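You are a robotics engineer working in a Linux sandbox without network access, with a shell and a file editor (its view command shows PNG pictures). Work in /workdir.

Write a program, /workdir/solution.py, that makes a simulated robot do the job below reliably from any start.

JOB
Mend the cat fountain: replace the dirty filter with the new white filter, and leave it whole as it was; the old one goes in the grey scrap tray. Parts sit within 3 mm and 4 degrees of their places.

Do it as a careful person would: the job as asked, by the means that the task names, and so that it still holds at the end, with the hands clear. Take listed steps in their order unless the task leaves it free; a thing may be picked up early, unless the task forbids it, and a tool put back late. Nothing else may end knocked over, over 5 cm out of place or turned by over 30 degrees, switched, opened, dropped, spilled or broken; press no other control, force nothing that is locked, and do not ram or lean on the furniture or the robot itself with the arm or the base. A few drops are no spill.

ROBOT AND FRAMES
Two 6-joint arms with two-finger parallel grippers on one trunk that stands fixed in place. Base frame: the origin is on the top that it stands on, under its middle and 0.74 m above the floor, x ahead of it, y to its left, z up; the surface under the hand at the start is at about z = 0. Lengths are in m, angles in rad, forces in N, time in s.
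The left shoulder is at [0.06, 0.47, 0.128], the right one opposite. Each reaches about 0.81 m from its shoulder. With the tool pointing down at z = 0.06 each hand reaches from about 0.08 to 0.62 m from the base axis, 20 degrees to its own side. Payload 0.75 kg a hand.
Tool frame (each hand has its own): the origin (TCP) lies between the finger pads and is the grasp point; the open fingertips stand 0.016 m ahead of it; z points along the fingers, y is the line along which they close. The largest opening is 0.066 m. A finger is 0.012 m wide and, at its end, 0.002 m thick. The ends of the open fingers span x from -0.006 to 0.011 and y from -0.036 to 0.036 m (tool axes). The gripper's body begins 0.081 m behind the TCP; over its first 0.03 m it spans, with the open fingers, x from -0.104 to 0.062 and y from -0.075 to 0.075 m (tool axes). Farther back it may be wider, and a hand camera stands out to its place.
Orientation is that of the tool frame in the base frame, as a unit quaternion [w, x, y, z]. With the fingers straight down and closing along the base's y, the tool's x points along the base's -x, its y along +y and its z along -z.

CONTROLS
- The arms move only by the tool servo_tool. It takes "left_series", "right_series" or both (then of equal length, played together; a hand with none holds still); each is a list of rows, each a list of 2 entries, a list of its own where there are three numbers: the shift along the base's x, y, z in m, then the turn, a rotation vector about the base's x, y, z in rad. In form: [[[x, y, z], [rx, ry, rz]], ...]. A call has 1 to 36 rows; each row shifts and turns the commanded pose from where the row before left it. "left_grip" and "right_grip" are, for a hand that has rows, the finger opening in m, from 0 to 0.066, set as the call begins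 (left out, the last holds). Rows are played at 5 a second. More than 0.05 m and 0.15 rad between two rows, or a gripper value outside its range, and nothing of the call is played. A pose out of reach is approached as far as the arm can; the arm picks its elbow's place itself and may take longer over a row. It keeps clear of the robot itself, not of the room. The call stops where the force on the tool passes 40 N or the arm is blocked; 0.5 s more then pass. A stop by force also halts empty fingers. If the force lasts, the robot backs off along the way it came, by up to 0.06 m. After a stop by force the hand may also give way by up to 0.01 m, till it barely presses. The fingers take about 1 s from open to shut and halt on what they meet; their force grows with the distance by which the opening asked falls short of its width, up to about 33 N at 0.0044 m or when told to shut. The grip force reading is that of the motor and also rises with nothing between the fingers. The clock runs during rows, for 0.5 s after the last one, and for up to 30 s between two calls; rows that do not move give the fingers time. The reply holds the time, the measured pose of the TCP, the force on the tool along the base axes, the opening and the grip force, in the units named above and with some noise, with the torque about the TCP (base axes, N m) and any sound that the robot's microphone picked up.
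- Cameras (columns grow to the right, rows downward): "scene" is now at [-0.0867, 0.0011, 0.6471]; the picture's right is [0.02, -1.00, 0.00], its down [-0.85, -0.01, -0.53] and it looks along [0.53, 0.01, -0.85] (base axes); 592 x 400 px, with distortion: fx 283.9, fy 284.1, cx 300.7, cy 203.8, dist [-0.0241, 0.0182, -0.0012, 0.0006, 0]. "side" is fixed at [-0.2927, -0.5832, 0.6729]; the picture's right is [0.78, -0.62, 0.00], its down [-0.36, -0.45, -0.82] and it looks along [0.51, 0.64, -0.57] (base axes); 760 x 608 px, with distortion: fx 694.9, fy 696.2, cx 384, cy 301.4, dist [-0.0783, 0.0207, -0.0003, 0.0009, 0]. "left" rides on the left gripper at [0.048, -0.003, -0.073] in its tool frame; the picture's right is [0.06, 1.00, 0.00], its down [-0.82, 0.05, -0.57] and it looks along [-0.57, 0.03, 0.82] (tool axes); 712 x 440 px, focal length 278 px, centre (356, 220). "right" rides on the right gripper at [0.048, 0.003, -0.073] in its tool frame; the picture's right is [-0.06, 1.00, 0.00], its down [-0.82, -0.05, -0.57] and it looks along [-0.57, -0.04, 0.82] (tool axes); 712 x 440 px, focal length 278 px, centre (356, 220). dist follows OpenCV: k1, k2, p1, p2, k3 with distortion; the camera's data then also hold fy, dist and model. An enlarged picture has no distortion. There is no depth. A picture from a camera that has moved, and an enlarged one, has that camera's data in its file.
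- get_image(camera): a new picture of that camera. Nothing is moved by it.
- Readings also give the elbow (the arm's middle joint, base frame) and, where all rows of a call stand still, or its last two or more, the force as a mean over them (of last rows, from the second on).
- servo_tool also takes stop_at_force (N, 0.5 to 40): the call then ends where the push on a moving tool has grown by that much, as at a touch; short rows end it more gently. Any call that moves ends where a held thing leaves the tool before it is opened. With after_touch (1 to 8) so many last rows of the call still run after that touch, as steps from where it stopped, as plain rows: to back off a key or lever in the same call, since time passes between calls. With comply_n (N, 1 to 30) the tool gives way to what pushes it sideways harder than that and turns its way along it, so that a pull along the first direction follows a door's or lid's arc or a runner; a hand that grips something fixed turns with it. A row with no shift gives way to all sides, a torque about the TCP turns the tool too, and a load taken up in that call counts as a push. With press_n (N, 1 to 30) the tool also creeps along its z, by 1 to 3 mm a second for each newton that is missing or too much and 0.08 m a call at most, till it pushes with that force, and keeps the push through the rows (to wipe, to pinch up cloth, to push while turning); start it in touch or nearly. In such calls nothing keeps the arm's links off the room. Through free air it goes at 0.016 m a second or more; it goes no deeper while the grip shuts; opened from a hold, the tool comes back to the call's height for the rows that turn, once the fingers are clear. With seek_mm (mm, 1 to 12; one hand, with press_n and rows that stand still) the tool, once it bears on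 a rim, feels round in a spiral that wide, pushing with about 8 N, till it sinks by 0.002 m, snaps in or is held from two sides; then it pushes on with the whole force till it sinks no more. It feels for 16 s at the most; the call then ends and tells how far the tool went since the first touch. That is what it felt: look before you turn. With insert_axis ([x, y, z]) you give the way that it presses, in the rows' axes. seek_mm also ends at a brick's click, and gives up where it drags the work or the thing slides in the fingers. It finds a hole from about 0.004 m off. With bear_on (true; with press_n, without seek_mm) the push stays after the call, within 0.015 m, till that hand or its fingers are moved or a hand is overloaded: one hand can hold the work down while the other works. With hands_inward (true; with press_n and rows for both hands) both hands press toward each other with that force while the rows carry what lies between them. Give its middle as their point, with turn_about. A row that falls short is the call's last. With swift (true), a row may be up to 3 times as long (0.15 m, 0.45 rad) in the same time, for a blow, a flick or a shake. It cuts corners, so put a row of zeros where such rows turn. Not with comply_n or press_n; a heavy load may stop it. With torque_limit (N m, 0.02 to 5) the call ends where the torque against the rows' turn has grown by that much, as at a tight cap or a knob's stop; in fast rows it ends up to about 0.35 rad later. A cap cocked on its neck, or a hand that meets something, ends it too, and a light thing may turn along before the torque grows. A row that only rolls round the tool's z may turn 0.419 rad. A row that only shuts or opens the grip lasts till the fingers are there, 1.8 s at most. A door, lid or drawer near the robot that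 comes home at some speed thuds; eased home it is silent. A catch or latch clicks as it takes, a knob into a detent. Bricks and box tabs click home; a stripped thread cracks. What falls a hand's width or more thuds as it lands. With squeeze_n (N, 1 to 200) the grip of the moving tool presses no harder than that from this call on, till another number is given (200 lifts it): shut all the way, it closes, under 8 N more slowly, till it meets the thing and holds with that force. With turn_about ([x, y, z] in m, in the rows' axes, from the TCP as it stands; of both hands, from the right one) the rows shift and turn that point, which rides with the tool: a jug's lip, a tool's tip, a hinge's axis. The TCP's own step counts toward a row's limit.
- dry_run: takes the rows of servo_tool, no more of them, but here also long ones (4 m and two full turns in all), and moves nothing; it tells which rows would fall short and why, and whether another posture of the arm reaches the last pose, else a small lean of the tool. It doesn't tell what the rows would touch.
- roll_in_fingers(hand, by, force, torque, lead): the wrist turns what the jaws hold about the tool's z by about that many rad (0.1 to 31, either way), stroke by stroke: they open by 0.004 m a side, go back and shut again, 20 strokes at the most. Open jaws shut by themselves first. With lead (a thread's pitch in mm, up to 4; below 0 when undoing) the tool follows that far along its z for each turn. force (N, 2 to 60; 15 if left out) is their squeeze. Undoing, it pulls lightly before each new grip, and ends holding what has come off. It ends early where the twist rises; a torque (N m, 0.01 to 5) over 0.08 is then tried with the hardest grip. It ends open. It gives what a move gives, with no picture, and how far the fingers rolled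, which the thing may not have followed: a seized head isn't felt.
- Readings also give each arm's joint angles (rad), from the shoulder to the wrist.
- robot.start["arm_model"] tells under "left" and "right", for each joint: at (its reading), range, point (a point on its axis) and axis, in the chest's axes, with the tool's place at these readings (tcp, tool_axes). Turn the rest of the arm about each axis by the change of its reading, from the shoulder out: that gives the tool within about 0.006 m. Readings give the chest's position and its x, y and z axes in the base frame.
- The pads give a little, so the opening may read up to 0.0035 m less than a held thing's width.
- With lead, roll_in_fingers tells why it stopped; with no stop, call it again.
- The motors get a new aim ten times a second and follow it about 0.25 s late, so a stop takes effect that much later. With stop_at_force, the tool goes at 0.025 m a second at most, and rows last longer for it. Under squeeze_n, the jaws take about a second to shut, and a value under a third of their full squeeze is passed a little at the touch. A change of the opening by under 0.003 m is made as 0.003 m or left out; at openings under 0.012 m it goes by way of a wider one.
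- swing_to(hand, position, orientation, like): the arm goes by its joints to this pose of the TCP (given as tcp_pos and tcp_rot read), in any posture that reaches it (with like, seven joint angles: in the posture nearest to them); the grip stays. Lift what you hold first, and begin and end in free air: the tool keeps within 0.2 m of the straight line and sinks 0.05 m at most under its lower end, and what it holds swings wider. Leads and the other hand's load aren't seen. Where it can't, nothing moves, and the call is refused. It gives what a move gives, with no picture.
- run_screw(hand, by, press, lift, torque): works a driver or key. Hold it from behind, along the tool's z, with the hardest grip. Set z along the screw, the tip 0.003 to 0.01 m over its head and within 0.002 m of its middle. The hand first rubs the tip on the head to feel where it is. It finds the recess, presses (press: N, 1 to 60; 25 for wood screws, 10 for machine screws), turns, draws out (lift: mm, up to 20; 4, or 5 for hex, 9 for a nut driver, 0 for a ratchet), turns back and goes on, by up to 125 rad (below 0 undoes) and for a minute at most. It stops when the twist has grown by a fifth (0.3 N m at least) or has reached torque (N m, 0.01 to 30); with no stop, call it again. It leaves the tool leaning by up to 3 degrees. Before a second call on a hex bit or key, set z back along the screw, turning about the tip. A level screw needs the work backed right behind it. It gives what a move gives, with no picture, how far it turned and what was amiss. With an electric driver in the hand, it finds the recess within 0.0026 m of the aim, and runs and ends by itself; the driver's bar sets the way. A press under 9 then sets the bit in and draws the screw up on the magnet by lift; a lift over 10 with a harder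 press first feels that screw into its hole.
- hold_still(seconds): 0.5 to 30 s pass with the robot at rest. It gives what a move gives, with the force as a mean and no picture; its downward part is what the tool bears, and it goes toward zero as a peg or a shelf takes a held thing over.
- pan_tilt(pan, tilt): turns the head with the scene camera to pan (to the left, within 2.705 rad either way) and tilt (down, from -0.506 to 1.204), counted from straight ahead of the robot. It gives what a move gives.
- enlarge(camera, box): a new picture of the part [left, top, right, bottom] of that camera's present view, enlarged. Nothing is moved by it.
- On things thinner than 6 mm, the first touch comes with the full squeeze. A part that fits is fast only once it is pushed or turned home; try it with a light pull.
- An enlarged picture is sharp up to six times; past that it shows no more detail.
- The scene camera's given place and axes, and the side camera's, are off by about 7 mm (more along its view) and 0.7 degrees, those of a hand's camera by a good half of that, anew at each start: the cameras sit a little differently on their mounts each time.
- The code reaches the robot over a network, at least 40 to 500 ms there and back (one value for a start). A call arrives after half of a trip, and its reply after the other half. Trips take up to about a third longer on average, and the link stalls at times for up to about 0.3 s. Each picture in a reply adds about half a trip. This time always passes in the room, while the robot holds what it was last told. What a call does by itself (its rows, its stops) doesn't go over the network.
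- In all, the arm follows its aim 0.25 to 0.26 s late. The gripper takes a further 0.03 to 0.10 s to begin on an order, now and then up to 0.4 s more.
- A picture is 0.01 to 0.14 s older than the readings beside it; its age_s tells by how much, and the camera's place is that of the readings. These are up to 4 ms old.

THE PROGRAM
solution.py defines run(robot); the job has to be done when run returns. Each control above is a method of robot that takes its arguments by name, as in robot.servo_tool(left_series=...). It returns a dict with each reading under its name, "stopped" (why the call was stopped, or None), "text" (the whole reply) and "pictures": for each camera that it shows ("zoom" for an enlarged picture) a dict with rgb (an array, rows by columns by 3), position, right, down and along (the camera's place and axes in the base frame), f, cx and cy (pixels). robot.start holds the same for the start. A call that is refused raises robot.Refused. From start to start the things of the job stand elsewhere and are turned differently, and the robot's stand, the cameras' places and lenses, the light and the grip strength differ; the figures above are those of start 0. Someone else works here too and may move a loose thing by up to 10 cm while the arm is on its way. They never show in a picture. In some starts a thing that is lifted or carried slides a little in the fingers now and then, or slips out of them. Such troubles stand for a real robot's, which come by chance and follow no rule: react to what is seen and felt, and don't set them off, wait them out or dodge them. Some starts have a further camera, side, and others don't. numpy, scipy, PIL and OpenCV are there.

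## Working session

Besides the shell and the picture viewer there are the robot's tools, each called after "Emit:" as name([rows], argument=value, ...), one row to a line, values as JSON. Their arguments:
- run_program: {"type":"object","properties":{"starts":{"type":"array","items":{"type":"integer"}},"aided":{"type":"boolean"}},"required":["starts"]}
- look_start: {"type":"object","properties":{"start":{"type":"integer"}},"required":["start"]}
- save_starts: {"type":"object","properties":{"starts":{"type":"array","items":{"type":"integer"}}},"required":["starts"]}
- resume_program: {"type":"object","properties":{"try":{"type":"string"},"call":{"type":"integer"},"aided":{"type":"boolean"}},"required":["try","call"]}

Start 0 reads:
time_s: 0.0
left_tcp_pos: [0.3044, 0.1814, 0.2669]
left_tcp_rot: [-0.003, 0.001, 1.0, 0.004]
left_force: [-0.2, -0.3, -0.5]
left_torque: [-0.04, -0.03, -0.03]
left_opening: 0.066
left_finger_force: 0.0
left_joint angles: [0.867, 0.08, 0.0, 1.342, 0.0, 1.73, 0.866]
left_elbow: [0.1139, 0.4058, 0.422]
right_tcp_pos: [0.3402, -0.0998, 0.2644]
right_tcp_rot: [-0.004, 0.0, 1.0, -0.005]
right_force: [1.0, 0.8, 0.8]
right_torque: [-0.04, -0.01, -0.03]
right_opening: 0.066
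right_finger_force: 0.1
right_joint angles: [0.923, 0.438, 0.0, 0.831, 0.002, 1.888, 0.922]
right_elbow: [0.1688, -0.326, 0.3749]
chest position: [0.0, 0.0001, 0.1281]
chest axes: [[1.0, -0.0002, 0.0], [0.0002, 1.0, 0.0], [0.0, 0.0, 1.0]]
head pan, tilt: [0.016, 1.011]
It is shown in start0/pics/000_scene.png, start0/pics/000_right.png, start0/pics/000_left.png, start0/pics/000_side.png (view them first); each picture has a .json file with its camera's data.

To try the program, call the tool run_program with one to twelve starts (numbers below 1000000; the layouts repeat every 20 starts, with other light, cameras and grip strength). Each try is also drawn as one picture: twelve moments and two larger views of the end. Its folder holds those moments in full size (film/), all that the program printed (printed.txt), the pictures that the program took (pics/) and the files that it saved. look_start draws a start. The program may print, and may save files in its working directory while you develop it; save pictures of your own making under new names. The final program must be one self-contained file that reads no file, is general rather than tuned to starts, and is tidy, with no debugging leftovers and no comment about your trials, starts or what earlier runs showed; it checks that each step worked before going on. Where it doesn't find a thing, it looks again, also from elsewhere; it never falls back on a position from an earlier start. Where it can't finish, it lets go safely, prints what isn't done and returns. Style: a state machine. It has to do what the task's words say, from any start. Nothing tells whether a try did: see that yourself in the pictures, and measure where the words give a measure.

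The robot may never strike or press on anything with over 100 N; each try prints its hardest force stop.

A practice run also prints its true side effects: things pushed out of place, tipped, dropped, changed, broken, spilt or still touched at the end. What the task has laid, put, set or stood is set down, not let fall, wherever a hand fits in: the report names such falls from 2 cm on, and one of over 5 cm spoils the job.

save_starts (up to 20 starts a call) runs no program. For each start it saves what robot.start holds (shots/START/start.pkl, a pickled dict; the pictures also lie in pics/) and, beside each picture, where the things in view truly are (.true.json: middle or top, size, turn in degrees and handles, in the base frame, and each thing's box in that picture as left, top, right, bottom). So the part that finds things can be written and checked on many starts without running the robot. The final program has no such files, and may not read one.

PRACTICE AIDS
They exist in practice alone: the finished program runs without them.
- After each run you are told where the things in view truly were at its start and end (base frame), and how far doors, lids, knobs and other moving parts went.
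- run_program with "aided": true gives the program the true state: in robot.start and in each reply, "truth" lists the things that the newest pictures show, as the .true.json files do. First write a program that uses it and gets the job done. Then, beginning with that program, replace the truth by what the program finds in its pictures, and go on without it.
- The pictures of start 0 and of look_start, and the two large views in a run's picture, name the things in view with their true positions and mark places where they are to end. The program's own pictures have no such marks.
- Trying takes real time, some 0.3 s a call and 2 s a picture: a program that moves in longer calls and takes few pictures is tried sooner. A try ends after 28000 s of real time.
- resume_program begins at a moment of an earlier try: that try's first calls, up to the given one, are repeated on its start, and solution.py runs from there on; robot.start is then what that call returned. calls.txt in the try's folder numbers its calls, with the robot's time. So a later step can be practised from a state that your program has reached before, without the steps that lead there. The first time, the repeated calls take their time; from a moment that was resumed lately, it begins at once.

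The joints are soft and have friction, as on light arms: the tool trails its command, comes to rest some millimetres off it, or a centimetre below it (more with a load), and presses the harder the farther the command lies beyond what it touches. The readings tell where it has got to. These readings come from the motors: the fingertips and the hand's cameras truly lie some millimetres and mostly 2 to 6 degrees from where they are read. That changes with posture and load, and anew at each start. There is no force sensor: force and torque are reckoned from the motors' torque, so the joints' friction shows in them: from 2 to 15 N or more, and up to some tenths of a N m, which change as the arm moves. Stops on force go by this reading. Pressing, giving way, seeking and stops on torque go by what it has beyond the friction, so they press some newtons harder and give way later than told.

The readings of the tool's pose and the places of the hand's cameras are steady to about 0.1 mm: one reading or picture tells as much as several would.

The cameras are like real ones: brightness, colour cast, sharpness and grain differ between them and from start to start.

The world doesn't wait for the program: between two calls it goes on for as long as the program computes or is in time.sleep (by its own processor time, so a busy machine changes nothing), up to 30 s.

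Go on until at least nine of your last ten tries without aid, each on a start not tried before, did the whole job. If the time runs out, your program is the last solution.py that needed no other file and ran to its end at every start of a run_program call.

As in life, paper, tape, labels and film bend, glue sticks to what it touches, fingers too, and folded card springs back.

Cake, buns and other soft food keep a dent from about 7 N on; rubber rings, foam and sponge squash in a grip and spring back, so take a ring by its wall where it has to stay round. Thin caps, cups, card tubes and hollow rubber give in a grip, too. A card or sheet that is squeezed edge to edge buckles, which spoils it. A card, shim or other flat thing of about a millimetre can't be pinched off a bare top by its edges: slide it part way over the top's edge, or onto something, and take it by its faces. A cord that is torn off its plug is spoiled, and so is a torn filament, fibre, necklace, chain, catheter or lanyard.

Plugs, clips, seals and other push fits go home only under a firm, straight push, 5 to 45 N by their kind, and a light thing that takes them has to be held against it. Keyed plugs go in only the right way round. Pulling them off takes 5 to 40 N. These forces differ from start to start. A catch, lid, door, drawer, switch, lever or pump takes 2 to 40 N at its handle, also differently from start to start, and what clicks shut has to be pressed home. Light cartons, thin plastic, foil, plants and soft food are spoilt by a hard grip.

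```bash
cd /workdir; ls -laR . | head -50; cat start0/pics/*.json; nproc; free -g; python3 -c "import cv2, numpy, scipy; print(cv2.__version__, numpy.__version__, scipy.__version__)"
```

```text
.:
total 16
drwxr-xr-x  4 agent agent 4096 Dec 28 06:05 .
drwxr-xr-x 22 root  root  4096 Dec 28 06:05 ..
drwxr-xr-x  2 agent agent 4096 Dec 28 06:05 pics
drwxr-xr-x  3 agent agent 4096 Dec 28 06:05 start0

./pics:
total 8
drwxr-xr-x 2 agent agent 4096 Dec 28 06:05 .
drwxr-xr-x 4 agent agent 4096 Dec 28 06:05 ..

./start0:
total 12
drwxr-xr-x 3 agent agent 4096 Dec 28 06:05 .
drwxr-xr-x 4 agent agent 4096 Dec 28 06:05 ..
drwxr-xr-x 2 agent agent 4096 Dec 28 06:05 pics

./start0/pics:
total 1748
drwxr-xr-x 2 agent agent   4096 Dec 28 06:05 .
drwxr-xr-x 3 agent agent   4096 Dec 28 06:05 ..
-rw-r--r-- 1 agent agent    197 Jan  1  1970 000_left.json
-rw-r--r-- 1 agent agent 418866 Jan  1  1970 000_left.png
-rw-r--r-- 1 agent agent    201 Jan  1  1970 000_right.json
-rw-r--r-- 1 agent agent 422381 Jan  1  1970 000_right.png
-rw-r--r-- 1 agent agent    276 Jan  1  1970 000_scene.json
-rw-r--r-- 1 agent agent 315986 Jan  1  1970 000_scene.png
-rw-r--r-- 1 agent agent    277 Jan  1  1970 000_side.json
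-rw-r--r-- 1 agent agent 596530 Jan  1  1970 000_side.png
{"position": [0.2573, 0.179, 0.3406], "right": [-0.0592, 0.9982, 0.0084], "down": [0.8206, 0.0439, 0.5698], "along": [0.5684, 0.0407, -0.8217], "f": 278.3, "cx": 356.0, "cy": 220.0, "age_s": 0.022}{"position": [0.2922, -0.0962, 0.3374], "right": [0.0592, 0.9981, -0.0121], "down": [0.8222, -0.0419, 0.5677], "along": [0.5661, -0.0435, -0.8232], "f": 278.3, "cx": 356.0, "cy": 220.0, "age_s": 0.046}{"position": [-0.0867, 0.0011, 0.6471], "right": [0.0151, -0.9999, 0.0], "down": [-0.8471, -0.0128, -0.5313], "along": [0.5312, 0.008, -0.8472], "f": 283.9, "cx": 300.7, "cy": 203.8, "fy": 284.1, "dist": [-0.0241, 0.0182, -0.0012, 0.0006, 0], "model": "radial", "age_s": 0.05}{"position": [-0.2927, -0.5832, 0.6729], "right": [0.7825, -0.6226, 0.0], "down": [-0.3563, -0.4479, -0.82], "along": [0.5106, 0.6417, -0.5723], "f": 694.9, "cx": 384.0, "cy": 301.4, "fy": 696.2, "dist": [-0.0783, 0.0207, -0.0003, 0.0009, 0], "model": "radial", "age_s": 0.026}2
               total        used        free      shared  buff/cache   available
Mem:               3           0           3           0           0           3
Swap:              0           0           0
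4.12.0 2.3.5 1.16.1
```

View /workdir/start0/pics/000_scene.png

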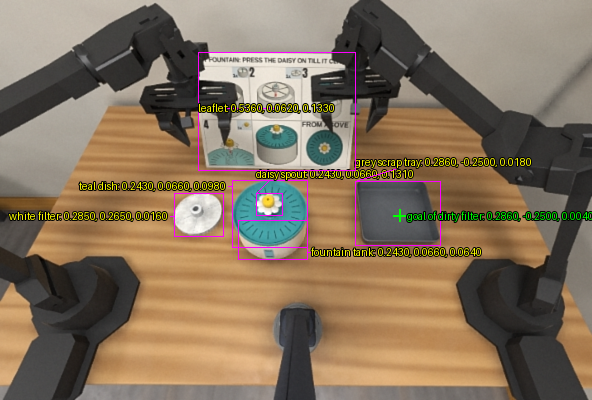

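View /workdir/start0/pics/000_side.png

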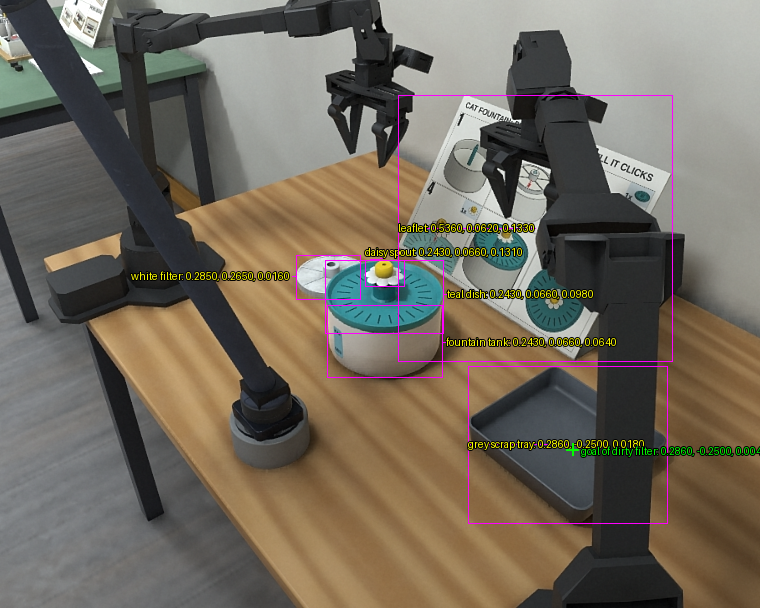

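View /workdir/start0/pics/000_left.png

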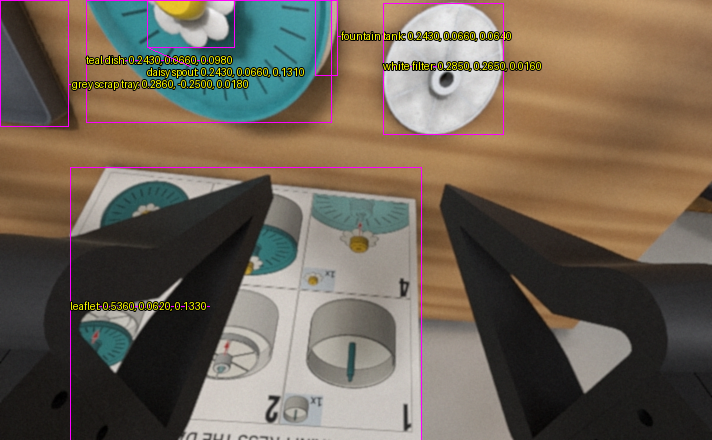

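View /workdir/start0/pics/000_right.png

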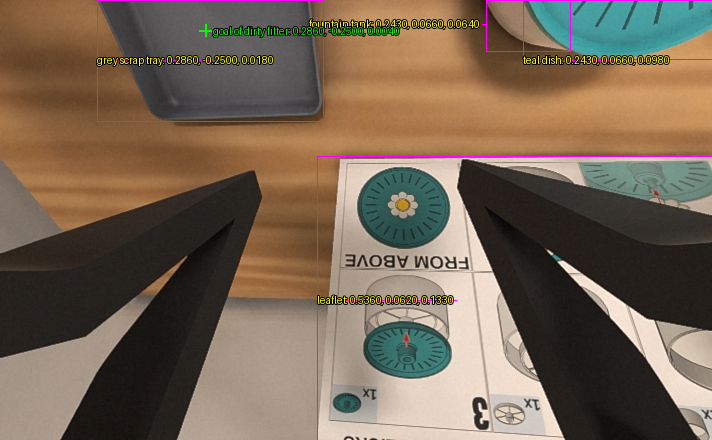

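Emit:
save_starts(starts=[0,1,2,3,4,5,6,7,8,9,10,11,12,13,14,15,16,17,18,19])

```text
shots/0: start.pkl, pics/000_scene.true.json, pics/000_right.true.json, pics/000_left.true.json, pics/000_side.true.json
shots/1: start.pkl, pics/000_scene.true.json, pics/000_right.true.json, pics/000_left.true.json, pics/000_side.true.json
shots/2: start.pkl, pics/000_scene.true.json, pics/000_right.true.json, pics/000_left.true.json, pics/000_side.true.json
shots/3: start.pkl, pics/000_scene.true.json, pics/000_right.true.json, pics/000_left.true.json, pics/000_side.true.json
shots/4: start.pkl, pics/000_scene.true.json, pics/000_right.true.json, pics/000_left.true.json, pics/000_side.true.json
shots/5: start.pkl, pics/000_scene.true.json, pics/000_right.true.json, pics/000_left.true.json, pics/000_side.true.json
shots/6: start.pkl, pics/000_scene.true.json, pics/000_right.true.json, pics/000_left.true.json, pics/000_side.true.json
shots/7: start.pkl, pics/000_scene.true.json, pics/000_right.true.json, pics/000_left.true.json, pics/000_side.true.json
shots/8: start.pkl, pics/000_scene.true.json, pics/000_right.true.json, pics/000_left.true.json, pics/000_side.true.json
shots/9: start.pkl, pics/000_scene.true.json, pics/000_right.true.json, pics/000_left.true.json, pics/000_side.true.json
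shots/10: start.pkl, pics/000_scene.true.json, pics/000_right.true.json, pics/000_left.true.json, pics/000_side.true.json
shots/11: start.pkl, pics/000_scene.true.json, pics/000_right.true.json, pics/000_left.true.json, pics/000_side.true.json
shots/12: start.pkl, pics/000_scene.true.json, pics/000_right.true.json, pics/000_left.true.json, pics/000_side.true.json
shots/13: start.pkl, pics/000_scene.true.json, pics/000_right.true.json, pics/000_left.true.json, pics/000_side.true.json
shots/14: start.pkl, pics/000_scene.true.json, pics/000_right.true.json, pics/000_left.true.json, pics/000_side.true.json
shots/15: start.pkl, pics/000_scene.true.json, pics/000_right.true.json, pics/000_left.true.json, pics/000_side.true.json
shots/16: start.pkl, pics/000_scene.true.json, pics/000_right.true.json, pics/000_left.true.json, pics/000_side.true.json
shots/17: start.pkl, pics/000_scene.true.json, pics/000_right.true.json, pics/000_left.true.json, pics/000_side.true.json
shots/18: start.pkl, pics/000_scene.true.json, pics/000_right.true.json, pics/000_left.true.json, pics/000_side.true.json
shots/19: start.pkl, pics/000_scene.true.json, pics/000_right.true.json, pics/000_left.true.json, pics/000_side.true.json
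```

```bash
cd /workdir; ls shots/0 shots/0/pics; cat shots/0/pics/000_scene.true.json; echo; python3 -c "
import pickle
d=pickle.load(open('shots/0/start.pkl','rb'))
for k,v in d.items():
    if k=='pictures':
        for c,p in v.items(): print(c,{a:(b if a!='rgb' else b.shape) for a,b in p.items()})
    else: print(k,':',v)
"
```

```text
shots/0:
pics
start.pkl

shots/0/pics:
000_left.json
000_left.png
000_left.true.json
000_right.json
000_right.png
000_right.true.json
000_scene.json
000_scene.png
000_scene.true.json
000_side.json
000_side.png
000_side.true.json
{"time_s": 0.0, "things": [{"name": "fountain tank", "centre": [0.243, 0.066, 0.064], "size": [0.17, 0.17, 0.127], "yaw": -91.0, "tilt": 0, "foot_top_z": [0.0, 0.127], "box": [238, 220, 307, 259]}, {"name": "white filter", "centre": [0.285, 0.265, 0.016], "size": [0.124, 0.124, 0.031], "yaw": -62.0, "tilt": 0, "foot_top_z": [0.0, 0.031], "box": [174, 193, 223, 236]}, {"name": "teal dish", "centre": [0.243, 0.066, 0.098], "size": [0.172, 0.172, 0.034], "yaw": -91.0, "tilt": 0, "foot_top_z": [0.081, 0.115], "box": [232, 180, 307, 247]}, {"name": "daisy spout", "centre": [0.243, 0.066, 0.131], "size": [0.056, 0.056, 0.028], "yaw": -91.0, "tilt": 0, "foot_top_z": [0.117, 0.145], "box": [256, 193, 282, 215]}, {"name": "scrap", "top": [0.286, -0.25, 0.004], "size": [0.176, 0.166], "yaw": -90.0}, {"name": "grey scrap tray", "centre": [0.286, -0.25, 0.018], "size": [0.19, 0.18, 0.035], "yaw": -90.0, "tilt": 0, "foot_top_z": [0.0, 0.035], "box": [355, 181, 440, 245]}, {"name": "leaflet", "centre": [0.536, 0.062, 0.133], "size": [0.42, 0.193, 0.265], "yaw": -91.0, "tilt": 0, "foot_top_z": [0.0, 0.265], "box": [198, 52, 355, 170]}]}
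stopped : None
text : time_s: 0.0
left_tcp_pos: [0.3044, 0.1814, 0.2669]
left_tcp_rot: [-0.003, 0.001, 1.0, 0.004]
left_force: [-0.2, -0.3, -0.5]
left_torque: [-0.04, -0.03, -0.03]
left_opening: 0.066
left_finger_force: 0.0
left_joint angles: [0.867, 0.08, 0.0, 1.342, 0.0, 1.73, 0.866]
left_elbow: [0.1139, 0.4058, 0.422]
right_tcp_pos: [0.3402, -0.0998, 0.2644]
right_tcp_rot: [-0.004, 0.0, 1.0, -0.005]
right_force: [1.0, 0.8, 0.8]
right_torque: [-0.04, -0.01, -0.03]
right_opening: 0.066
right_finger_force: 0.1
right_joint angles: [0.923, 0.438, 0.0, 0.831, 0.002, 1.888, 0.922]
right_elbow: [0.1688, -0.326, 0.3749]
chest position: [0.0, 0.0001, 0.1281]
chest axes: [[1.0, -0.0002, 0.0], [0.0002, 1.0, 0.0], [0.0, 0.0, 1.0]]
head pan, tilt: [0.016, 1.011]
time_s : 0.0
left_tcp_pos : [0.3044, 0.1814, 0.2669]
left_tcp_rot : [-0.003, 0.001, 1.0, 0.004]
left_force : [-0.2, -0.3, -0.5]
left_torque : [-0.04, -0.03, -0.03]
left_opening : 0.066
left_finger_force : 0.0
left_joint angles : [0.867, 0.08, 0.0, 1.342, 0.0, 1.73, 0.866]
left_elbow : [0.1139, 0.4058, 0.422]
right_tcp_pos : [0.3402, -0.0998, 0.2644]
right_tcp_rot : [-0.004, 0.0, 1.0, -0.005]
right_force : [1.0, 0.8, 0.8]
right_torque : [-0.04, -0.01, -0.03]
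right_opening : 0.066
right_finger_force : 0.1
right_joint angles : [0.923, 0.438, 0.0, 0.831, 0.002, 1.888, 0.922]
right_elbow : [0.1688, -0.326, 0.3749]
chest position : [0.0, 0.0001, 0.1281]
chest axes : [[1.0, -0.0002, 0.0], [0.0002, 1.0, 0.0], [0.0, 0.0, 1.0]]
head pan, tilt : [0.016, 1.011]
scene {'position': array([-0.0867,  0.0011,  0.6471]), 'right': array([ 0.0151, -0.9999,  0.    ]), 'down': array([-0.8471, -0.0128, -0.5313]), 'along': array([ 0.5312,  0.008 , -0.8472]), 'f': 283.9, 'cx': 300.7, 'cy': 203.8, 'fy': 284.1, 'dist': array([-0.0241,  0.0182, -0.0012,  0.0006,  0.    ]), 'model': 'radial', 'age_s': 0.05, 'rgb': (400, 592, 3)}
right {'position': array([ 0.2922, -0.0962,  0.3374]), 'right': array([ 0.0592,  0.9981, -0.0121]), 'down': array([ 0.8222, -0.0419,  0.5677]), 'along': array([ 0.5661, -0.0435, -0.8232]), 'f': 278.3, 'cx': 356.0, 'cy': 220.0, 'age_s': 0.046, 'rgb': (440, 712, 3)}
left {'position': array([0.2573, 0.179 , 0.3406]), 'right': array([-0.0592,  0.9982,  0.0084]), 'down': array([0.8206, 0.0439, 0.5698]), 'along': array([ 0.5684,  0.0407, -0.8217]), 'f': 278.3, 'cx': 356.0, 'cy': 220.0, 'age_s': 0.022, 'rgb': (440, 712, 3)}
side {'position': array([-0.2927, -0.5832,  0.6729]), 'right': array([ 0.7825, -0.6226,  0.    ]), 'down': array([-0.3563, -0.4479, -0.82  ]), 'along': array([ 0.5106,  0.6417, -0.5723]), 'f': 694.9, 'cx': 384.0, 'cy': 301.4, 'fy': 696.2, 'dist': array([-0.0783,  0.0207, -0.0003,  0.0009,  0.    ]), 'model': 'radial', 'age_s': 0.026, 'rgb': (608, 760, 3)}
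arm_model : {'left': {'at': [0.86778, 0.08046, 0.0, 1.34198, 0.0, 1.72962, 0.86586], 'range': [[-3.05433, 3.05433], [-1.81514, 1.22173], [0.0, 0.0], [0.03491, 3.10669], [-3.05433, 3.05433], [-1.8326, 2.19911], [-3.05433, 3.05433]], 'point': [[0.06, 0.47, -0.048], [0.06, 0.47, 0.0], [0.06, 0.47, 0.0], [0.114, 0.4063, 0.2943], [0.2419, 0.2554, 0.3238], [0.3058, 0.1799, 0.3386], [0.3051, 0.1808, 0.2338]], 'axis': [[0.0, 0.0, -1.0], [0.7629, 0.6465, 0.0], [0.0, 0.0, 0.0], [0.7629, 0.6465, 0.0], [-0.6394, 0.7546, -0.1477], [0.7629, 0.6465, 0.0], [0.0068, -0.0081, 0.9999]], 'slides': [False, False, False, False, False, False, False], 'tcp': [0.3045, 0.1816, 0.1388], 'tool_axes': [[-1.0, 0.0012, 0.006], [0.0013, 1.0, 0.0081], [-0.006, 0.0081, -1.0]]}, 'right': {'at': [0.92258, 0.43755, 0.0, 0.8299, 0.00105, 1.88897, 0.92206], 'range': [[-3.05433, 3.05433], [-1.81514, 1.22173], [0.0, 0.0], [0.03491, 3.10669], [-3.05433, 3.05433], [-1.8326, 2.19911], [-3.05433, 3.05433]], 'point': [[0.06, -0.47, -0.048], [0.06, -0.47, 0.0], [0.06, -0.47, 0.0], [0.1693, -0.3257, 0.2466], [0.2845, -0.1735, 0.3063], [0.3422, -0.0974, 0.3362], [0.3411, -0.0986, 0.2314]], 'axis': [[0.0, 0.0, 1.0], [-0.7972, 0.6038, 0.0], [0.0, 0.0, 0.0], [-0.7972, 0.6038, 0.0], [0.5762, 0.7608, 0.2987], [-0.7974, 0.6035, 0.001], [-0.0098, -0.0113, -0.9999]], 'slides': [False, False, False, False, False, False, False], 'tcp': [0.3403, -0.0997, 0.1364], 'tool_axes': [[-1.0, 0.0, 0.009], [-0.0001, 0.9999, -0.0113], [-0.009, -0.0113, -0.9999]]}}
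```

```bash
cd /workdir; python3 -c "
import pickle, json, numpy as np, cv2
ims=[]
for s in range(20):
    d=pickle.load(open(f'shots/{s}/start.pkl','rb'))
    im=d['pictures']['scene']['rgb'].copy()
    im=cv2.resize(im,(592,400))
    cv2.putText(im,str(s),(10,30),0,1,(255,0,0),2)
    ims.append(im)
    print(s, list(d['pictures']), d['pictures']['scene']['rgb'].shape, d['pictures']['left']['rgb'].shape,d['pictures']['left']['f'], d['left_tcp_pos'], d['right_tcp_pos'])
    t=json.load(open(f'shots/{s}/pics/000_scene.true.json'))
    for o in (t if isinstance(t,list) else t.get('things',t)):
        print('   ',o if not isinstance(t,dict) else (o,t[o]))
for k in range(0,20,6):
    g=ims[k:k+6]
    while len(g)<6: g.append(np.zeros_like(ims[0]))
    cv2.imwrite(f'pics/m{k}.png',np.vstack([np.hstack(g[:3]),np.hstack(g[3:])])[:,:,::-1])
" | cut -c1-260 | head -150
```

```text
0 ['scene', 'right', 'left', 'side'] (400, 592, 3) (440, 712, 3) 278.3 [0.3044, 0.1814, 0.2669] [0.3402, -0.0998, 0.2644]Traceback (most recent call last):
  File "<string>", line 13, in <module>
    print('   ',o if not isinstance(t,dict) else (o,t[o]))
                                                    ~^^^
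TypeError: unhashable type: 'dict'
```

```bash
cd /workdir; python3 -c "
import pickle, json, numpy as np, cv2
ims=[]
for s in range(20):
    d=pickle.load(open(f'shots/{s}/start.pkl','rb'))
    im=d['pictures']['scene']['rgb'].copy()
    im=cv2.resize(im,(592,400))
    cv2.putText(im,str(s),(10,30),0,1,(255,0,0),2)
    ims.append(im)
    print(s, list(d['pictures']), d['pictures']['scene']['rgb'].shape, d['pictures']['left']['rgb'].shape,d['pictures']['left']['f'], d['pictures']['scene']['f'], d['pictures']['scene']['position'], d['left_tcp_pos'], d['right_tcp_pos'], d['arm_model']['left']['point'][1])
    t=json.load(open(f'shots/{s}/pics/000_scene.true.json'))
    for o in t['things']:
        if o['name']!='scrap': print('   ',o['name'],o['centre'],o['size'],o['yaw'],o['foot_top_z'])
for k in range(0,20,6):
    g=ims[k:k+6]
    while len(g)<6: g.append(np.zeros_like(ims[0]))
    cv2.imwrite(f'pics/m{k}.png',np.vstack([np.hstack(g[:3]),np.hstack(g[3:])])[:,:,::-1])
"
```

```text
0 ['scene', 'right', 'left', 'side'] (400, 592, 3) (440, 712, 3) 278.3 283.9 [-0.0867  0.0011  0.6471] [0.3044, 0.1814, 0.2669] [0.3402, -0.0998, 0.2644] [0.06, 0.47, 0.0]
    fountain tank [0.243, 0.066, 0.064] [0.17, 0.17, 0.127] -91.0 [0.0, 0.127]
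    white filter [0.285, 0.265, 0.016] [0.124, 0.124, 0.031] -62.0 [0.0, 0.031]
    teal dish [0.243, 0.066, 0.098] [0.172, 0.172, 0.034] -91.0 [0.081, 0.115]
    daisy spout [0.243, 0.066, 0.131] [0.056, 0.056, 0.028] -91.0 [0.117, 0.145]
    grey scrap tray [0.286, -0.25, 0.018] [0.19, 0.18, 0.035] -90.0 [0.0, 0.035]
    leaflet [0.536, 0.062, 0.133] [0.42, 0.193, 0.265] -91.0 [0.0, 0.265]
1 ['scene', 'right', 'left', 'side'] (400, 592, 3) (440, 712, 3) 278.3 311.9 [-0.0848 -0.0011  0.6492] [0.3216, 0.1494, 0.2658] [0.3426, -0.0902, 0.2643] [0.06, 0.47, 0.0]
    fountain tank [0.264, 0.022, 0.064] [0.17, 0.17, 0.127] -86.0 [0.0, 0.127]
    white filter [0.267, 0.262, 0.016] [0.124, 0.124, 0.031] -94.0 [0.0, 0.031]
    teal dish [0.264, 0.022, 0.098] [0.172, 0.172, 0.034] -86.0 [0.081, 0.115]
    daisy spout [0.264, 0.022, 0.131] [0.056, 0.056, 0.028] -86.0 [0.117, 0.145]
    leaflet [0.557, 0.041, 0.133] [0.42, 0.193, 0.265] -86.0 [0.0, 0.265]
    grey scrap tray [0.321, -0.286, 0.018] [0.19, 0.18, 0.035] -90.0 [0.0, 0.035]
2 ['scene', 'right', 'left', 'side'] (400, 592, 3) (440, 712, 3) 278.3 228.9 [-0.0868 -0.0083  0.6474] [0.3256, 0.1405, 0.2656] [0.2618, -0.1254, 0.293] [0.06, 0.47, 0.0]
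    fountain tank [0.286, 0.013, 0.064] [0.17, 0.17, 0.127] -100.0 [0.0, 0.127]
    white filter [0.286, 0.26, 0.016] [0.124, 0.124, 0.031] -125.0 [0.0, 0.031]
    teal dish [0.286, 0.013, 0.098] [0.172, 0.172, 0.034] -100.0 [0.081, 0.115]
    daisy spout [0.286, 0.013, 0.131] [0.056, 0.056, 0.028] -100.0 [0.117, 0.145]
    grey scrap tray [0.321, -0.286, 0.018] [0.19, 0.18, 0.035] -90.0 [0.0, 0.035]
    leaflet [0.575, -0.04, 0.133] [0.42, 0.193, 0.265] -100.0 [0.0, 0.265]
3 ['scene', 'right', 'left', 'side'] (400, 592, 3) (440, 712, 3) 278.3 276.3 [-0.0975  0.0118  0.6381] [0.3571, 0.329, 0.3028] [0.3004, -0.4696, 0.3267] [0.06, 0.47, 0.0]
    fountain tank [0.187, 0.108, 0.064] [0.17, 0.17, 0.127] -99.0 [0.0, 0.127]
    white filter [0.288, 0.334, 0.016] [0.124, 0.124, 0.031] -92.0 [0.0, 0.031]
    teal dish [0.187, 0.108, 0.098] [0.172, 0.172, 0.034] -99.0 [0.081, 0.115]
    daisy spout [0.187, 0.108, 0.131] [0.056, 0.056, 0.028] -99.0 [0.117, 0.145]
    leaflet [0.477, 0.06, 0.133] [0.42, 0.193, 0.265] -99.0 [0.0, 0.265]
    grey scrap tray [0.25, -0.215, 0.018] [0.19, 0.18, 0.035] -90.0 [0.0, 0.035]
4 ['scene', 'right', 'left', 'side'] (400, 592, 3) (440, 712, 3) 278.3 237.5 [-0.0913 -0.0022  0.6426] [0.3231, 0.1456, 0.2662] [0.3045, -0.1818, 0.3054] [0.06, 0.47, 0.0]
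    fountain tank [0.23, -0.004, 0.064] [0.17, 0.17, 0.127] -98.0 [0.0, 0.127]
    white filter [0.323, 0.201, 0.016] [0.124, 0.124, 0.031] -98.0 [0.0, 0.031]
    teal dish [0.23, -0.004, 0.098] [0.172, 0.172, 0.034] -98.0 [0.081, 0.115]
    daisy spout [0.23, -0.004, 0.131] [0.056, 0.056, 0.028] -98.0 [0.117, 0.145]
    grey scrap tray [0.25, -0.286, 0.018] [0.19, 0.18, 0.035] -90.0 [0.0, 0.035]
    leaflet [0.521, -0.043, 0.133] [0.42, 0.193, 0.265] -98.0 [0.0, 0.265]
5 ['scene', 'right', 'left', 'side'] (400, 592, 3) (440, 712, 3) 278.3 243.2 [-0.0866 -0.0033  0.6473] [0.3334, 0.1206, 0.2658] [0.3329, -0.1218, 0.2652] [0.06, 0.47, 0.0]
    fountain tank [0.312, -0.001, 0.064] [0.17, 0.17, 0.127] -92.0 [0.0, 0.127]
    white filter [0.283, 0.241, 0.016] [0.124, 0.124, 0.031] -94.0 [0.0, 0.031]
    teal dish [0.312, -0.001, 0.098] [0.172, 0.172, 0.034] -92.0 [0.081, 0.115]
    daisy spout [0.312, -0.001, 0.131] [0.056, 0.056, 0.028] -92.0 [0.117, 0.145]
    grey scrap tray [0.321, -0.286, 0.018] [0.19, 0.18, 0.035] -90.0 [0.0, 0.035]
    leaflet [0.605, -0.014, 0.133] [0.42, 0.193, 0.265] -92.0 [0.0, 0.265]
6 ['scene', 'right', 'left', 'side'] (400, 592, 3) (440, 712, 3) 278.3 270.5 [-0.0925  0.0082  0.6419] [0.4024, 0.3809, 0.2672] [0.3007, -0.4704, 0.3264] [0.06, 0.47, 0.0]
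    fountain tank [0.257, 0.085, 0.064] [0.17, 0.17, 0.127] -89.0 [0.0, 0.127]
    white filter [0.33, 0.322, 0.016] [0.124, 0.124, 0.031] -82.0 [0.0, 0.031]
    teal dish [0.257, 0.085, 0.098] [0.172, 0.172, 0.034] -89.0 [0.081, 0.115]
    daisy spout [0.257, 0.085, 0.131] [0.056, 0.056, 0.028] -89.0 [0.117, 0.145]
    leaflet [0.55, 0.092, 0.133] [0.42, 0.193, 0.265] -89.0 [0.0, 0.265]
    grey scrap tray [0.321, -0.215, 0.018] [0.19, 0.18, 0.035] -90.0 [0.0, 0.035]
7 ['scene', 'right', 'left', 'side'] (400, 592, 3) (440, 712, 3) 278.3 267.8 [-0.0896  0.016   0.646 ] [0.3344, 0.2516, 0.2667] [0.3452, -0.0819, 0.2642] [0.06, 0.47, 0.0]
    fountain tank [0.22, 0.06, 0.064] [0.17, 0.17, 0.127] -81.0 [0.0, 0.127]
    white filter [0.15, 0.297, 0.016] [0.124, 0.124, 0.031] -76.0 [0.0, 0.031]
    teal dish [0.22, 0.06, 0.098] [0.172, 0.172, 0.034] -81.0 [0.081, 0.115]
    daisy spout [0.22, 0.06, 0.131] [0.056, 0.056, 0.028] -81.0 [0.117, 0.145]
    leaflet [0.51, 0.107, 0.133] [0.42, 0.193, 0.265] -81.0 [0.0, 0.265]
    grey scrap tray [0.25, -0.215, 0.018] [0.19, 0.18, 0.035] -90.0 [0.0, 0.035]
8 ['scene', 'right', 'left', 'side'] (400, 592, 3) (440, 712, 3) 278.3 266.2 [-0.0982 -0.0338  0.6442] [0.3004, 0.4702, 0.3225] [0.3548, -0.4072, 0.3254] [0.06, 0.47, 0.0]
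    fountain tank [0.216, -0.113, 0.064] [0.17, 0.17, 0.127] -85.0 [0.0, 0.127]
    white filter [0.142, 0.1, 0.016] [0.124, 0.124, 0.031] -112.0 [0.0, 0.031]
    teal dish [0.216, -0.113, 0.098] [0.172, 0.172, 0.034] -85.0 [0.081, 0.115]
    daisy spout [0.216, -0.113, 0.131] [0.056, 0.056, 0.028] -85.0 [0.117, 0.145]
    grey scrap tray [0.286, -0.392, 0.018] [0.19, 0.18, 0.035] -90.0 [0.0, 0.035]
    leaflet [0.508, -0.087, 0.133] [0.42, 0.193, 0.265] -85.0 [0.0, 0.265]
9 ['scene', 'right', 'left', 'side'] (400, 592, 3) (440, 712, 3) 278.3 268.6 [-0.084   0.0092  0.6506] [0.2787, 0.3129, 0.3429] [0.301, -0.4704, 0.3264] [0.06, 0.47, 0.0]
    fountain tank [0.226, 0.179, 0.064] [0.17, 0.17, 0.127] -91.0 [0.0, 0.127]
    white filter [0.276, 0.326, 0.016] [0.124, 0.124, 0.031] -90.0 [0.0, 0.031]
    teal dish [0.226, 0.179, 0.098] [0.172, 0.172, 0.034] -91.0 [0.081, 0.115]
    daisy spout [0.226, 0.179, 0.131] [0.056, 0.056, 0.028] -91.0 [0.117, 0.145]
    leaflet [0.52, 0.175, 0.133] [0.42, 0.193, 0.265] -91.0 [0.0, 0.265]
    grey scrap tray [0.286, -0.179, 0.018] [0.19, 0.18, 0.035] -90.0 [0.0, 0.035]
10 ['scene', 'right', 'left', 'side'] (400, 592, 3) (440, 712, 3) 278.3 278.6 [-0.0905 -0.0014  0.6434] [0.3371, 0.1093, 0.265] [0.3229, -0.1459, 0.2655] [0.06, 0.47, 0.0]
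    fountain tank [0.242, -0.02, 0.064] [0.17, 0.17, 0.127] -76.0 [0.0, 0.127]
    white filter [0.311, 0.219, 0.016] [0.124, 0.124, 0.031] -90.0 [0.0, 0.031]
    teal dish [0.242, -0.02, 0.098] [0.172, 0.172, 0.034] -76.0 [0.081, 0.115]
    daisy spout [0.242, -0.02, 0.131] [0.056, 0.056, 0.028] -76.0 [0.117, 0.145]
    leaflet [0.527, 0.049, 0.133] [0.42, 0.193, 0.265] -76.0 [0.0, 0.265]
    grey scrap tray [0.321, -0.286, 0.018] [0.19, 0.18, 0.035] -90.0 [0.0, 0.035]
11 ['scene', 'right', 'left', 'side'] (400, 592, 3) (440, 712, 3) 278.3 309.3 [-0.0901 -0.0101  0.6444] [0.283, 0.0656, 0.2655] [0.3122, -0.2788, 0.3196] [0.06, 0.47, 0.0]
    fountain tank [0.231, -0.06, 0.064] [0.17, 0.17, 0.127] -81.0 [0.0, 0.127]
    white filter [0.255, 0.217, 0.016] [0.124, 0.124, 0.031] -79.0 [0.0, 0.031]
    teal dish [0.231, -0.06, 0.098] [0.172, 0.172, 0.034] -81.0 [0.081, 0.115]
    daisy spout [0.231, -0.06, 0.131] [0.056, 0.056, 0.028] -81.0 [0.117, 0.145]
    leaflet [0.521, -0.015, 0.133] [0.42, 0.193, 0.265] -81.0 [0.0, 0.265]
    grey scrap tray [0.286, -0.321, 0.018] [0.19, 0.18, 0.035] -90.0 [0.0, 0.035]
12 ['scene', 'right', 'left', 'side'] (400, 592, 3) (440, 712, 3) 278.3 250.7 [-0.083   0.0139  0.6527] [0.2785, 0.3654, 0.3132] [0.3008, -0.4699, 0.3263] [0.06, 0.47, 0.0]
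    fountain tank [0.22, 0.151, 0.064] [0.17, 0.17, 0.127] -93.0 [0.0, 0.127]
    white filter [0.187, 0.347, 0.016] [0.124, 0.124, 0.031] -106.0 [0.0, 0.031]
    teal dish [0.22, 0.151, 0.098] [0.172, 0.172, 0.034] -93.0 [0.081, 0.115]
    daisy spout [0.22, 0.151, 0.131] [0.056, 0.056, 0.028] -93.0 [0.117, 0.145]
    leaflet [0.513, 0.138, 0.133] [0.42, 0.193, 0.265] -93.0 [0.0, 0.265]
    grey scrap tray [0.286, -0.179, 0.018] [0.19, 0.18, 0.035] -90.0 [0.0, 0.035]
13 ['scene', 'right', 'left', 'side'] (400, 592, 3) (440, 712, 3) 278.3 314.1 [-0.0901 -0.0099  0.6444] [0.2862, 0.2096, 0.3] [0.3437, -0.0879, 0.2655] [0.06, 0.47, 0.0]
    fountain tank [0.215, 0.086, 0.064] [0.17, 0.17, 0.127] -99.0 [0.0, 0.127]
    white filter [0.304, 0.263, 0.016] [0.124, 0.124, 0.031] -83.0 [0.0, 0.031]
    teal dish [0.215, 0.086, 0.098] [0.172, 0.172, 0.034] -99.0 [0.081, 0.115]
    daisy spout [0.215, 0.086, 0.131] [0.056, 0.056, 0.028] -99.0 [0.117, 0.145]
    leaflet [0.506, 0.043, 0.133] [0.42, 0.193, 0.265] -99.0 [0.0, 0.265]
    grey scrap tray [0.321, -0.286, 0.018] [0.19, 0.18, 0.035] -90.0 [0.0, 0.035]
14 ['scene', 'right', 'left', 'side'] (400, 592, 3) (440, 712, 3) 278.3 238.5 [-0.0796  0.003   0.6554] [0.2728, 0.2268, 0.3047] [0.2879, -0.0384, 0.265] [0.06, 0.47, 0.0]
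    fountain tank [0.26, 0.063, 0.064] [0.17, 0.17, 0.127] -92.0 [0.0, 0.127]
    white filter [0.19, 0.283, 0.016] [0.124, 0.124, 0.031] -76.0 [0.0, 0.031]
    teal dish [0.26, 0.063, 0.098] [0.172, 0.172, 0.034] -92.0 [0.081, 0.115]
    daisy spout [0.26, 0.063, 0.131] [0.056, 0.056, 0.028] -92.0 [0.117, 0.145]
    grey scrap tray [0.321, -0.215, 0.018] [0.19, 0.18, 0.035] -90.0 [0.0, 0.035]
    leaflet [0.554, 0.05, 0.133] [0.42, 0.193, 0.265] -92.0 [0.0, 0.265]
15 ['scene', 'right', 'left', 'side'] (400, 592, 3) (440, 712, 3) 278.3 240.5 [-0.0891 -0.0016  0.6447] [0.3023, 0.1844, 0.2668] [0.3264, -0.1374, 0.2663] [0.06, 0.47, 0.0]
    fountain tank [0.258, 0.048, 0.064] [0.17, 0.17, 0.127] -99.0 [0.0, 0.127]
    white filter [0.311, 0.219, 0.016] [0.124, 0.124, 0.031] -90.0 [0.0, 0.031]
    teal dish [0.258, 0.048, 0.098] [0.172, 0.172, 0.034] -99.0 [0.081, 0.115]
    daisy spout [0.258, 0.048, 0.131] [0.056, 0.056, 0.028] -99.0 [0.117, 0.145]
    grey scrap tray [0.321, -0.286, 0.018] [0.19, 0.18, 0.035] -90.0 [0.0, 0.035]
    leaflet [0.548, 0.004, 0.133] [0.42, 0.193, 0.265] -99.0 [0.0, 0.265]
16 ['scene', 'right', 'left', 'side'] (400, 592, 3) (440, 712, 3) 278.3 287.6 [-0.0892 -0.0079  0.645 ] [0.2997, 0.1896, 0.2662] [0.2864, -0.0494, 0.2652] [0.06, 0.47, 0.0]
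    fountain tank [0.189, 0.073, 0.064] [0.17, 0.17, 0.127] -104.0 [0.0, 0.127]
    white filter [0.272, 0.237, 0.016] [0.124, 0.124, 0.031] -75.0 [0.0, 0.031]
    teal dish [0.189, 0.073, 0.098] [0.172, 0.172, 0.034] -104.0 [0.081, 0.115]
    daisy spout [0.189, 0.073, 0.131] [0.056, 0.056, 0.028] -104.0 [0.117, 0.145]
    leaflet [0.474, 0.004, 0.133] [0.42, 0.193, 0.265] -104.0 [0.0, 0.265]
    grey scrap tray [0.25, -0.286, 0.018] [0.19, 0.18, 0.035] -90.0 [0.0, 0.035]
17 ['scene', 'right', 'left', 'side'] (400, 592, 3) (440, 712, 3) 278.3 250.0 [-0.0887  0.0012  0.645 ] [0.3051, 0.1809, 0.2669] [0.2769, -0.0877, 0.3077] [0.06, 0.47, 0.0]
    fountain tank [0.259, 0.024, 0.064] [0.17, 0.17, 0.127] -78.0 [0.0, 0.127]
    white filter [0.26, 0.252, 0.016] [0.124, 0.124, 0.031] -123.0 [0.0, 0.031]
    teal dish [0.259, 0.024, 0.098] [0.172, 0.172, 0.034] -78.0 [0.081, 0.115]
    daisy spout [0.259, 0.024, 0.131] [0.056, 0.056, 0.028] -78.0 [0.117, 0.145]
    leaflet [0.547, 0.083, 0.133] [0.42, 0.193, 0.265] -78.0 [0.0, 0.265]
    grey scrap tray [0.321, -0.286, 0.018] [0.19, 0.18, 0.035] -90.0 [0.0, 0.035]
18 ['scene', 'right', 'left', 'side'] (400, 592, 3) (440, 712, 3) 278.3 308.8 [-0.0897  0.0039  0.6442] [0.321, 0.1505, 0.2664] [0.3068, -0.1773, 0.2659] [0.06, 0.47, 0.0]
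    fountain tank [0.284, -0.003, 0.064] [0.17, 0.17, 0.127] -92.0 [0.0, 0.127]
    white filter [0.281, 0.258, 0.016] [0.124, 0.124, 0.031] -57.0 [0.0, 0.031]
    teal dish [0.284, -0.003, 0.098] [0.172, 0.172, 0.034] -92.0 [0.081, 0.115]
    daisy spout [0.284, -0.003, 0.131] [0.056, 0.056, 0.028] -92.0 [0.117, 0.145]
    grey scrap tray [0.321, -0.286, 0.018] [0.19, 0.18, 0.035] -90.0 [0.0, 0.035]
    leaflet [0.577, -0.013, 0.133] [0.42, 0.193, 0.265] -92.0 [0.0, 0.265]
19 ['scene', 'right', 'left', 'side'] (400, 592, 3) (440, 712, 3) 278.3 280.0 [-0.1044 -0.0202  0.6347] [0.3001, 0.4706, 0.3109] [0.3074, -0.2836, 0.3156] [0.06, 0.47, 0.0]
    fountain tank [0.25, -0.08, 0.064] [0.17, 0.17, 0.127] -81.0 [0.0, 0.127]
    white filter [0.142, 0.118, 0.016] [0.124, 0.124, 0.031] -80.0 [0.0, 0.031]
    teal dish [0.25, -0.08, 0.098] [0.172, 0.172, 0.034] -81.0 [0.081, 0.115]
    daisy spout [0.25, -0.08, 0.131] [0.056, 0.056, 0.028] -81.0 [0.117, 0.145]
    grey scrap tray [0.286, -0.392, 0.018] [0.19, 0.18, 0.035] -90.0 [0.0, 0.035]
    leaflet [0.54, -0.036, 0.133] [0.42, 0.193, 0.265] -81.0 [0.0, 0.265]
```

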